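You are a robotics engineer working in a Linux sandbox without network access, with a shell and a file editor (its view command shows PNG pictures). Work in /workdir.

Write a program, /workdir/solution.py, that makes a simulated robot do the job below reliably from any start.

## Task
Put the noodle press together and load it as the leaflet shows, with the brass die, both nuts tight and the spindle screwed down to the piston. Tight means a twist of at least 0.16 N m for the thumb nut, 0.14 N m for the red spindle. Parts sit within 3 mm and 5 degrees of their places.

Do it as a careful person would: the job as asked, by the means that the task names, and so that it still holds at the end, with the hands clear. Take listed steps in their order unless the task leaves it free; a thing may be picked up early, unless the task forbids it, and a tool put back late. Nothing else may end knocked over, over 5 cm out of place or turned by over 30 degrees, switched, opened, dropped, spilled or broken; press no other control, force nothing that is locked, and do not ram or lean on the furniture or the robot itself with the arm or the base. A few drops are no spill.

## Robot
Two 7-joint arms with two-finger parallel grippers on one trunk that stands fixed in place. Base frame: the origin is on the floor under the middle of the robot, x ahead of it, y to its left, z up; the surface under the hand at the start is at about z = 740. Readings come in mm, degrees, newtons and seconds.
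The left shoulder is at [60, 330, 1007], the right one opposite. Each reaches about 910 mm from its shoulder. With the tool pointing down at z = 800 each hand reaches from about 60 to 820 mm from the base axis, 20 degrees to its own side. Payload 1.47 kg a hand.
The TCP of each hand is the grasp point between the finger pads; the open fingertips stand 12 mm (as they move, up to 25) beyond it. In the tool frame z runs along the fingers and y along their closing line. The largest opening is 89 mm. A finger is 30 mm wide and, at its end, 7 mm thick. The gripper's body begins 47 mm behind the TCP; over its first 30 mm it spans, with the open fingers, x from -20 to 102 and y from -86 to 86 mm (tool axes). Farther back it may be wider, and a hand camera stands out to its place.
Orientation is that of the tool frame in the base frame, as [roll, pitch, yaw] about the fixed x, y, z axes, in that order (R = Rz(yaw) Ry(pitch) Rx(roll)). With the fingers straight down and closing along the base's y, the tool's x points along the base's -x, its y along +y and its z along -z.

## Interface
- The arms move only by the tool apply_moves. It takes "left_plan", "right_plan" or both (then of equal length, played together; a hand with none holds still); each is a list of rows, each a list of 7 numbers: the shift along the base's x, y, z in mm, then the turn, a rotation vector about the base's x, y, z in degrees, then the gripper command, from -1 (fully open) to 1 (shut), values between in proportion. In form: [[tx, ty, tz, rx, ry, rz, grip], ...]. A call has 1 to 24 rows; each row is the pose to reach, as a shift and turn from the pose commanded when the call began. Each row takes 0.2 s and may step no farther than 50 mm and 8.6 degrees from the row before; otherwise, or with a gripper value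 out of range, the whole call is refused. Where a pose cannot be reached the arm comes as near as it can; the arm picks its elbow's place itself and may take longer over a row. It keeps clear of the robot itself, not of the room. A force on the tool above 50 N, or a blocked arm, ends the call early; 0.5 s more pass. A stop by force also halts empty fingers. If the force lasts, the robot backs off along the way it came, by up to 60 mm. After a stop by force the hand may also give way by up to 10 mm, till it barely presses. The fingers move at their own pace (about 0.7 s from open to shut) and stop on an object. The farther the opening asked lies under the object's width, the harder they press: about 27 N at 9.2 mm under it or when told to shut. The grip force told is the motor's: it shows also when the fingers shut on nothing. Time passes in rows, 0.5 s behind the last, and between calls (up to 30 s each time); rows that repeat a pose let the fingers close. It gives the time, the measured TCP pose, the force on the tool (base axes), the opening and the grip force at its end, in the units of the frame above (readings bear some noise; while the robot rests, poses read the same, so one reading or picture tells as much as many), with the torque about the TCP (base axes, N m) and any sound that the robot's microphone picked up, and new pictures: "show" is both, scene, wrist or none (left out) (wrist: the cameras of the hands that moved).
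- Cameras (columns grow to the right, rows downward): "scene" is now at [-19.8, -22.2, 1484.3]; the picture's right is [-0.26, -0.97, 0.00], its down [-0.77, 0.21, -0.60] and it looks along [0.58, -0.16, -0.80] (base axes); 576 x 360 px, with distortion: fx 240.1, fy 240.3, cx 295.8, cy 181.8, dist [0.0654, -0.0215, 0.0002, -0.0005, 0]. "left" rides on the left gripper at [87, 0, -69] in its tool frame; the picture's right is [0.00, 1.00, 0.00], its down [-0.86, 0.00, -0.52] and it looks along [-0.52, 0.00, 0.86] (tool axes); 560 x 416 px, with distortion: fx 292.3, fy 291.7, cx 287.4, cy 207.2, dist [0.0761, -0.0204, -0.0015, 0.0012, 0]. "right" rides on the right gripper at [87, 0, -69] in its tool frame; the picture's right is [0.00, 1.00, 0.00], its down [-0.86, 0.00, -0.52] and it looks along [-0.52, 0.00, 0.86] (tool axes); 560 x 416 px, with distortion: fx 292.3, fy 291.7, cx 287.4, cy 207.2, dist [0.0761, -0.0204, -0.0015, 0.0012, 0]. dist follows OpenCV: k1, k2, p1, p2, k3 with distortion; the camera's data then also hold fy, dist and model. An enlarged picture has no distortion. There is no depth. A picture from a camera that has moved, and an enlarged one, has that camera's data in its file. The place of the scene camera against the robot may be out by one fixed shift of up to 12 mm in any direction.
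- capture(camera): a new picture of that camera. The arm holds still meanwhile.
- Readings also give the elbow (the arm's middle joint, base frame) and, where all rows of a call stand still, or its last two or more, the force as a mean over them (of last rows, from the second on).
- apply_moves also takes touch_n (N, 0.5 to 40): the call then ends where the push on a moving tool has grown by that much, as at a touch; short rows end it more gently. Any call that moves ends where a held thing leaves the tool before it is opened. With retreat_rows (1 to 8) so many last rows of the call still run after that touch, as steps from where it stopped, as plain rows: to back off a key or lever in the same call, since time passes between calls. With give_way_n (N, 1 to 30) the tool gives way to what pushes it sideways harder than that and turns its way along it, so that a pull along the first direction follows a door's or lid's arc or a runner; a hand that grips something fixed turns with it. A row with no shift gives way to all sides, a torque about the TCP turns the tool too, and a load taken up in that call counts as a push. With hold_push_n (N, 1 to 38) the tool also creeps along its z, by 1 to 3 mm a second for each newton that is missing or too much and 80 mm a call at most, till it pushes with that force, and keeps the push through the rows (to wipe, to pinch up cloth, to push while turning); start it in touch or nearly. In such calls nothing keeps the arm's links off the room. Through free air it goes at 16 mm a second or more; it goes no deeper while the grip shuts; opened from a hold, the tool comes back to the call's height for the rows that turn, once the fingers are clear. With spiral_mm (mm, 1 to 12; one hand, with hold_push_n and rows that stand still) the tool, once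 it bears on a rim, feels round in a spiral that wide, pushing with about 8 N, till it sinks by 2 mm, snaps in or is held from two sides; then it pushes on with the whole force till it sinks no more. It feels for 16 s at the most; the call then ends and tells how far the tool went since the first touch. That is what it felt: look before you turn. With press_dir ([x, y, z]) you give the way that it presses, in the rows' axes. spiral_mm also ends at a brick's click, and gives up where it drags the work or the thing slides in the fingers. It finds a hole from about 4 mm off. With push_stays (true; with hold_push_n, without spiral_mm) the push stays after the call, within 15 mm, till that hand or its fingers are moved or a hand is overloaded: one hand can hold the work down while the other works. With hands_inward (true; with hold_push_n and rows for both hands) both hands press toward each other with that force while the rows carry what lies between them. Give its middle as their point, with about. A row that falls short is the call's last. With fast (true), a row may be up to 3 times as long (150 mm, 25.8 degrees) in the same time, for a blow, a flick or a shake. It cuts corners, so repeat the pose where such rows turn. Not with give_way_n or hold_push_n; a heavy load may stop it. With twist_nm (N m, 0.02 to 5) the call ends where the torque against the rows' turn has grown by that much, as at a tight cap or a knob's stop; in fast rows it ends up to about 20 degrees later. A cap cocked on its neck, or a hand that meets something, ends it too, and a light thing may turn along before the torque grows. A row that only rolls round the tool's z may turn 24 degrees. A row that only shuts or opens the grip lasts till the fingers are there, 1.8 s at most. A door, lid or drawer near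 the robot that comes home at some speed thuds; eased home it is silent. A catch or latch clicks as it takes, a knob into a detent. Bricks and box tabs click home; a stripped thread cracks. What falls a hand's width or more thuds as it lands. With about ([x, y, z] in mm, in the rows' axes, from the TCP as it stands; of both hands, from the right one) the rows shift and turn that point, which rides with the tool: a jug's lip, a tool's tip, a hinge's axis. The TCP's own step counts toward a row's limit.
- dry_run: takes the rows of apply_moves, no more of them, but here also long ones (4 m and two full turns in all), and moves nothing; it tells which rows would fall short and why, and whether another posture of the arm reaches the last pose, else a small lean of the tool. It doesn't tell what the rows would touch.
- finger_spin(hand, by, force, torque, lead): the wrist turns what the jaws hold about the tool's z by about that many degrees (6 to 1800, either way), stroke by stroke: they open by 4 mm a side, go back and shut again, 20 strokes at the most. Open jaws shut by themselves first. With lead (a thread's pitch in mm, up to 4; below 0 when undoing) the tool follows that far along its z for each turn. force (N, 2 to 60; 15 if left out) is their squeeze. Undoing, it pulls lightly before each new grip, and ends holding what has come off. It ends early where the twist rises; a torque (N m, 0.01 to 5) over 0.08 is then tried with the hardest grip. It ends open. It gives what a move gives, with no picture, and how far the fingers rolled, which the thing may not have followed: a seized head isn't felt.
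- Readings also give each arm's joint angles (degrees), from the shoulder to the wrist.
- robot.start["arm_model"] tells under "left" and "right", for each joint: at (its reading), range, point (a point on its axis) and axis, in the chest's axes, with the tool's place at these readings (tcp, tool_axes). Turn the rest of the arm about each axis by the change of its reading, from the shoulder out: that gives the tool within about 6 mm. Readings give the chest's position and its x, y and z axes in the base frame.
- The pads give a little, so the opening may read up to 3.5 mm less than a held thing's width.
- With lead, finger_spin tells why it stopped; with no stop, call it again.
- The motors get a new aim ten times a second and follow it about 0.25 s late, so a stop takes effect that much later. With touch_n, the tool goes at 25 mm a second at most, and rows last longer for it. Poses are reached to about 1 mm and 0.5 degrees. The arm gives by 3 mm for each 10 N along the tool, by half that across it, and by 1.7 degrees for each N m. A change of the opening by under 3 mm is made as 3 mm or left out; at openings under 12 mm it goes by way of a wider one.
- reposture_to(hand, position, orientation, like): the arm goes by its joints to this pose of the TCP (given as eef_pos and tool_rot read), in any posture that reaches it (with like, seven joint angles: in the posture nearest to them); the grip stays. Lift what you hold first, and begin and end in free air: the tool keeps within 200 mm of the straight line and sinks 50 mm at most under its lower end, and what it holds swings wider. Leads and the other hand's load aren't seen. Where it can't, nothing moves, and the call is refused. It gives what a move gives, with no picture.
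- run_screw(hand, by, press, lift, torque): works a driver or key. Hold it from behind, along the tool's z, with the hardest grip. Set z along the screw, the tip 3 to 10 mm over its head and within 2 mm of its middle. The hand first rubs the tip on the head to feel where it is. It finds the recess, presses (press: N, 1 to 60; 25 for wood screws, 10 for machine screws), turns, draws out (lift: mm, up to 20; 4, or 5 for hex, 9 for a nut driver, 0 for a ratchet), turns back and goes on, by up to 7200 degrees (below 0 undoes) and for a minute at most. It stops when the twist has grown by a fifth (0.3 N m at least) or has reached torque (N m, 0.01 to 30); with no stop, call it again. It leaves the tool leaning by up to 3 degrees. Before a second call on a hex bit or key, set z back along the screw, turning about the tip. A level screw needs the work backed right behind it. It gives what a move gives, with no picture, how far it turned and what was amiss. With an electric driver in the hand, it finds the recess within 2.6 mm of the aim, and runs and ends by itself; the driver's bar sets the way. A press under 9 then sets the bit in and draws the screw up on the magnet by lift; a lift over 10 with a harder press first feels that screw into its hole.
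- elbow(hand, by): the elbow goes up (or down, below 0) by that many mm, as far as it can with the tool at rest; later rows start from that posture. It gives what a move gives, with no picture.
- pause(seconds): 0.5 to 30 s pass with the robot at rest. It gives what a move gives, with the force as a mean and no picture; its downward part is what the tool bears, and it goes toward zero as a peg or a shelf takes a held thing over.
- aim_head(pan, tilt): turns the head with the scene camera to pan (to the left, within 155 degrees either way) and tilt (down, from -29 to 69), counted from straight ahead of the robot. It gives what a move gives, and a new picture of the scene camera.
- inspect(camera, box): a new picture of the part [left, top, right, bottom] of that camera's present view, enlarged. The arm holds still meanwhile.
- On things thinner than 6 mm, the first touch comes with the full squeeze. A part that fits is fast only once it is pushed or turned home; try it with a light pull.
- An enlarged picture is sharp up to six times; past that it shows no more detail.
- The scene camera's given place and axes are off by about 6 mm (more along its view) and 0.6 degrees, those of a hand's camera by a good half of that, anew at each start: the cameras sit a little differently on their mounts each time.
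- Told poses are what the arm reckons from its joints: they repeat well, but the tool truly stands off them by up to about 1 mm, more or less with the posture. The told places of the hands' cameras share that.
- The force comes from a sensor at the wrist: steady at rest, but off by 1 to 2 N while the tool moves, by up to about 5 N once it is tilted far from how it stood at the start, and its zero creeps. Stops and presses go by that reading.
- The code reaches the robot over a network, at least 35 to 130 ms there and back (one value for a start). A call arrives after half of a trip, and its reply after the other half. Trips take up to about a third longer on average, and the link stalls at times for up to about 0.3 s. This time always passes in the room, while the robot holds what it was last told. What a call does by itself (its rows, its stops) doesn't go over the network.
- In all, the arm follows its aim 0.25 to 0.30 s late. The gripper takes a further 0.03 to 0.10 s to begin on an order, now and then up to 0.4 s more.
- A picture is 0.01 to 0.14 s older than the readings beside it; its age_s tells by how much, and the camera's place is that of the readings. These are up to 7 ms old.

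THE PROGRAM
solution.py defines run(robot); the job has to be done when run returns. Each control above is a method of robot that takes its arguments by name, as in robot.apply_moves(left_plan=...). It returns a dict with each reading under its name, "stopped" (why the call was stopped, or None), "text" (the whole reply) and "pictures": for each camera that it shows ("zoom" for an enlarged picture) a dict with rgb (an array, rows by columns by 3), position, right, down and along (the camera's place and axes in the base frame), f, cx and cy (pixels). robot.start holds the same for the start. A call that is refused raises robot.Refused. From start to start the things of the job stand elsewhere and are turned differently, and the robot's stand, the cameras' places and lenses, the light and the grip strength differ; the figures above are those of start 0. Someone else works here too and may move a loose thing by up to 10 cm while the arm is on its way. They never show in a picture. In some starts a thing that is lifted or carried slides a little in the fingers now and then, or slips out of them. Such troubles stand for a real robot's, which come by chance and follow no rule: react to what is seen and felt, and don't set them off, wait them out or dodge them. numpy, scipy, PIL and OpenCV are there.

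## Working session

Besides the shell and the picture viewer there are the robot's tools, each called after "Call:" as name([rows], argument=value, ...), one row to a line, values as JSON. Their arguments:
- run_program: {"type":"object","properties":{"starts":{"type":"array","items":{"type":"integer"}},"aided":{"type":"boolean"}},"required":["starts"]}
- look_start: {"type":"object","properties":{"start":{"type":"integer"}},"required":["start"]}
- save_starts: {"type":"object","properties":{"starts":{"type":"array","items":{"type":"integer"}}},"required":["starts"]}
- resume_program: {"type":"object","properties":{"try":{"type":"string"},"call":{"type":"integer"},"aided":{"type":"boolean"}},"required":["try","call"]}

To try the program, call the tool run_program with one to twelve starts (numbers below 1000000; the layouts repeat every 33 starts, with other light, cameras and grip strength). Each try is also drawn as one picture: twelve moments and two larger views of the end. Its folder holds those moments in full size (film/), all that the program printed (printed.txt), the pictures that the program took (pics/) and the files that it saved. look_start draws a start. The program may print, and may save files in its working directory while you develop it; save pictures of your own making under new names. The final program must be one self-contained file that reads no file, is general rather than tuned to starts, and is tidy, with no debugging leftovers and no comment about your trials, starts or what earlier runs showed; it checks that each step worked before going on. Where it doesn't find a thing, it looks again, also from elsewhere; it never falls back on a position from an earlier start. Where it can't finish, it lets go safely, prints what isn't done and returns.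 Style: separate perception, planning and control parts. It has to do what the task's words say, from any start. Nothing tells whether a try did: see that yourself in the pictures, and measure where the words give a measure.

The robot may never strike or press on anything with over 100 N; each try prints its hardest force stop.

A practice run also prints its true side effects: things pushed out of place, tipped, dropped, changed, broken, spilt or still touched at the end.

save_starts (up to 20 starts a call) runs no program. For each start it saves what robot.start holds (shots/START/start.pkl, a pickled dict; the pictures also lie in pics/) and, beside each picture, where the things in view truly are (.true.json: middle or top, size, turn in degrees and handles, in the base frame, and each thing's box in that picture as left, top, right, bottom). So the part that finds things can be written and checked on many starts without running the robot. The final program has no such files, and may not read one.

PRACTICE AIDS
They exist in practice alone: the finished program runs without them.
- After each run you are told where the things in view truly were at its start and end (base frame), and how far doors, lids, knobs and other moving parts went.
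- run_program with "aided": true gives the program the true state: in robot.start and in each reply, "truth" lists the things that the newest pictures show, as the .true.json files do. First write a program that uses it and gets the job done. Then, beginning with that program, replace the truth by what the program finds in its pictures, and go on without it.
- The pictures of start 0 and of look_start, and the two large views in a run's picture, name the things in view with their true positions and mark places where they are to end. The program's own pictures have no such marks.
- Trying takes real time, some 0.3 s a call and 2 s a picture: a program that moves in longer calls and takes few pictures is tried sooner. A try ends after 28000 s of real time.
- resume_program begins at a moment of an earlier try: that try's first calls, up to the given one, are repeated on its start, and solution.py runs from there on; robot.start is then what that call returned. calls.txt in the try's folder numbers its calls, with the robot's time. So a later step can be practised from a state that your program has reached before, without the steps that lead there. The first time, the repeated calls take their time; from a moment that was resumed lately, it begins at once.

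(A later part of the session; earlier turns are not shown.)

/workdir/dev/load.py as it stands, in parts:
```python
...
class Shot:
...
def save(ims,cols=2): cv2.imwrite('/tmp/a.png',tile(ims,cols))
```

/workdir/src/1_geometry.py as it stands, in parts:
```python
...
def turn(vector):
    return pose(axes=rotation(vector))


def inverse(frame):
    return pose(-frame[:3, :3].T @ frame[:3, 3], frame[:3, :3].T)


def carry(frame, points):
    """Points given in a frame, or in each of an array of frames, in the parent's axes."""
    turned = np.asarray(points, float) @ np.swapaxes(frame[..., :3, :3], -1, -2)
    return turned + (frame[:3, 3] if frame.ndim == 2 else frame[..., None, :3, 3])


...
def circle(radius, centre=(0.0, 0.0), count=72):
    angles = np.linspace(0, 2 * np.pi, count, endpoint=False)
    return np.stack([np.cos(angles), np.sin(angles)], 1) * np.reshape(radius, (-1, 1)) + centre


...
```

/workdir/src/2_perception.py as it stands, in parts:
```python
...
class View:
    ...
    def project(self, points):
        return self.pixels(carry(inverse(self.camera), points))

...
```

View /tmp/a.png

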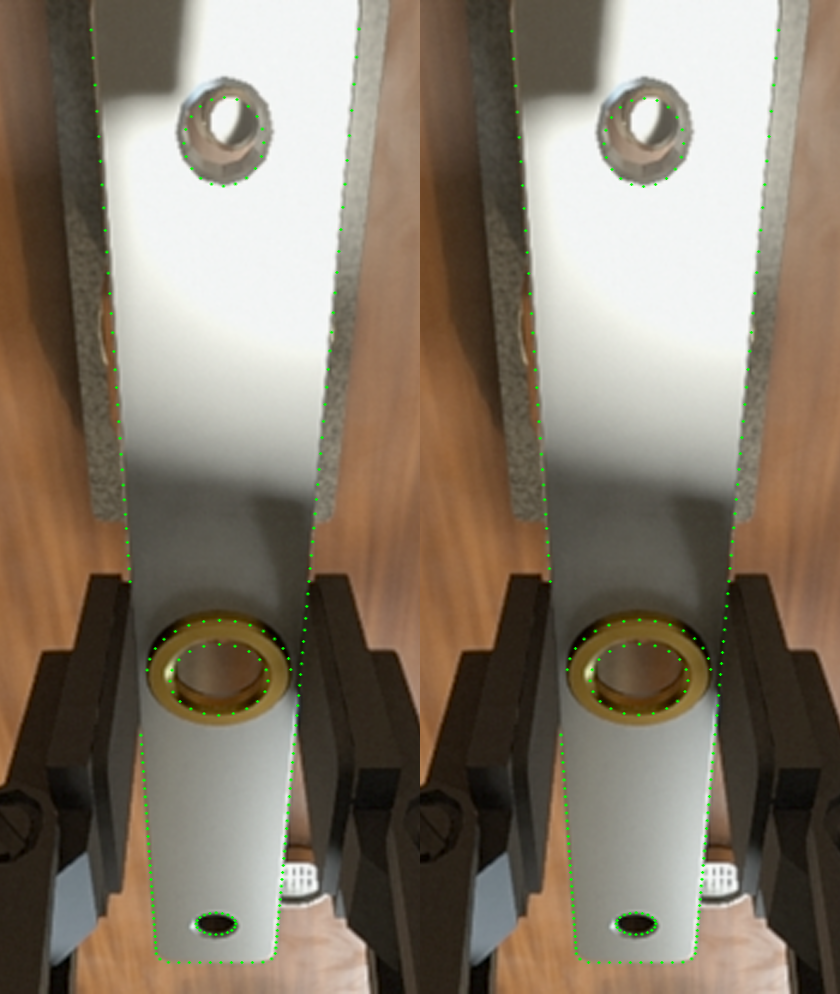

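Call:
resume_program(try="019_start2", call=211)

```text
start 2: the program ran to its end; ended at 617 s after 29 calls; force stops 0; side effects: none; picture: runs/020_start2/film.png
truly, at the start (base frame, mm): noodle press stand middle [438.0, 118.0, 847.0], turned -88.0 degrees; noodle dish middle [374.0, 312.0, 759.0], turned 36.0 degrees; wooden cradle middle [554.0, 432.0, 748.0], turned 163.0 degrees; brass die middle [339.0, 453.0, 750.0], turned 48.0 degrees; steel barrel middle [610.0, -70.0, 775.0], turned 127.0 degrees; rice dough middle [372.0, -166.0, 769.0], turned -141.0 degrees; piston middle [565.0, 114.0, 757.0], turned 43.0 degrees; cross bar middle [496.0, -150.0, 749.0], turned -85.0 degrees; thumb nut middle [331.0, 42.0, 748.0], turned 12.0 degrees; thumb nut middle [759.0, -64.0, 748.0], turned 71.0 degrees; red spindle middle [650.0, -250.0, 756.0], turned 62.0 degrees; dough board middle [387.0, -114.0, 742.0], turned -74.0 degrees; spindle rest middle [601.0, -165.0, 755.0], turned -86.0 degrees
truly, at the end (base frame, mm): noodle press stand middle [438.0, 118.0, 847.0], turned -88.0 degrees; noodle dish middle [437.0, 119.0, 783.0], turned -10.0 degrees; wooden cradle middle [438.0, 118.0, 824.0], turned 92.0 degrees; brass die middle [438.0, 119.0, 834.0], turned -23.0 degrees; steel barrel middle [438.0, 118.0, 873.0], turned 144.0 degrees; rice dough middle [436.0, 119.0, 863.0], turned -105.0 degrees; piston middle [439.0, 118.0, 907.0], turned 46.0 degrees; cross bar middle [437.0, 118.0, 936.0], turned -88.0 degrees; thumb nut middle [435.0, 198.0, 950.0], turned 29.0 degrees; thumb nut middle [759.0, -64.0, 748.0], turned 71.0 degrees; red spindle middle [650.0, -250.0, 756.0], turned 62.0 degrees; dough board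 middle [387.0, -114.0, 742.0], turned -74.0 degrees; noodle press leaflet middle [793.0, 372.0, 873.0], turned -87.0 degrees; slotted steel die middle [362.0, 554.0, 750.0], turned -86.0 degrees
[212 404s] direct 2.75 left (0, 0, 0)
[214 408s] look thumb nut [(([-0.21,  1.05, -0.07]), 0.86, 2.19, 0.62, 0.0)]
[218 414s] closed thumb nut 29.50 28.0 force [-0.1  0.1  0.3]
[222 422s] load [-0.16 -0.6   0.15] [-0.09  0.33 -0.  ] 0.89
[223 422s] press [-0.02 -1.7  -0.37] -0.21 0.53
[225 425s] == dump nut
[226 426s] free left 18.56 [0. 0. 0.] [0. 0. 0.] q7 79.60 29.50
[227 428s] touch left 8.86 [0.3 0.1 1.1] [0.   0.04 0.01] q7 79.70 29.50
[228 429s] press left 8.86 [-0.3  0.2  3.4] [0.02 0.05 0.01] q7 79.70 29.50
[229 430s] press left 8.86 [-0.3  0.2  3.5] [0.02 0.04 0.01] q7 79.70 29.50
[230 432s] press left 8.86 [-1.1  0.5  5.3] [0.03 0.08 0.01] q7 79.70 29.50
[231 433s] turn left 8.66 [-0.3  0.6  3. ] [0.   0.05 0.03] q7 40.40 29.50
[232 434s] turn left 8.56 [-0.3  0.8  3.6] [-0.04  0.05  0.03] q7 1.40 29.50
[233 435s] turn left 8.46 [-0.9  2.6  4.1] [-0.04  0.07  0.04] q7 -37.40 29.50
[234 437s] turn left 8.46 [-0.1  3.   2.1] [-0.05  0.    0.04] q7 -76.40 29.50
[235 438s] pull left 8.46 [ 1.1  2.6 -1.8] [-0.07 -0.12  0.02] q7 -76.30 29.50
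[236 439s] back left 8.46 [ 1.1  0.3 -4.3] [-0.05 -0.1  -0.02] q7 -76.20 29.50
['t: 490.1', 'fingers rolled: 720.0', 'strokes: 5']
[237 490s] spin left 5.56 [0.1 0.2 0.7] [-0.04  0.02  0.  ] q7 -77.30 44.60
['t: 541.6', 'fingers rolled: 720.0', 'strokes: 5']
[238 542s] spin left 4.06 [-0.1  0.   0.8] [ 0.   -0.02  0.  ] q7 -77.70 44.30
[239 616s] STOP finger_spin it turns too hard, or the strokes slip, at about 0.45 N m
['t: 616.5', 'fingers rolled: 700.0', 'strokes: 8', 'stopped: it turns too hard, or the strokes slip, at about 0.45 N m']
[239 616s] spin left 1.86 [ 0.2 -0.1  0.6] [0.01 0.02 0.01] q7 117.10 44.30
```

```bash
cd /workdir && cat >> dev/load.py <<'E'
def rectify(view,frame,z,x0,x1,y0,y1,s=14):
    xs=np.arange(x0,x1,1/s); ys=np.arange(y0,y1,1/s); P=np.stack(np.broadcast_arrays(xs[None],ys[:,None],z),-1).astype(float)
    px=view.project(carry(frame,P)).astype(np.float32); im=cv2.remap(((view.rgb/255.)**.8*255).astype(np.uint8)[...,::-1],px[...,0],px[...,1],cv2.INTER_CUBIC)
    for x in range(int(np.ceil(x0)),int(x1)):
        for y in range(int(np.ceil(y0)),int(y1)):
            if x%2==0 and y%2==0: cv2.circle(im,(int((x-x0)*s),int((y-y0)*s)),2 if x%10==0 and y%10==0 else 1,(0,255,0) if x%10 or y%10 else (0,0,255),-1)
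    return im
E
cat > /tmp/t.py <<'E'
exec(open('/workdir/dev/load.py').read())
ims=[]
for n in (6,10,7):
    s=Shot('019',n); t=s.shown[0]; F=t.frame; sg=np.sign(carry(inverse(F),s.view.eye)[0]); F=F@turn(Z*(0 if sg>0 else 180)); print(F[:3,3],carry(inverse(F),s.view.eye))
    ims+=[rectify(s.view,F,14,-100,-66,-17,17,12),rectify(s.view,F,17,-17,17,-17,17,12),rectify(s.view,F,14,66,100,-17,17,12)]
save(ims,3)
E
python3 /tmp/t.py
```

```text
[ 497.36 -149.75  740.1 ] [ 86.08   2.22 175.28]
[437.38 117.82 928.26] [ 83.26   0.36 179.27]
[439.73 118.88 965.92] [ 87.66   2.3  103.08]
```

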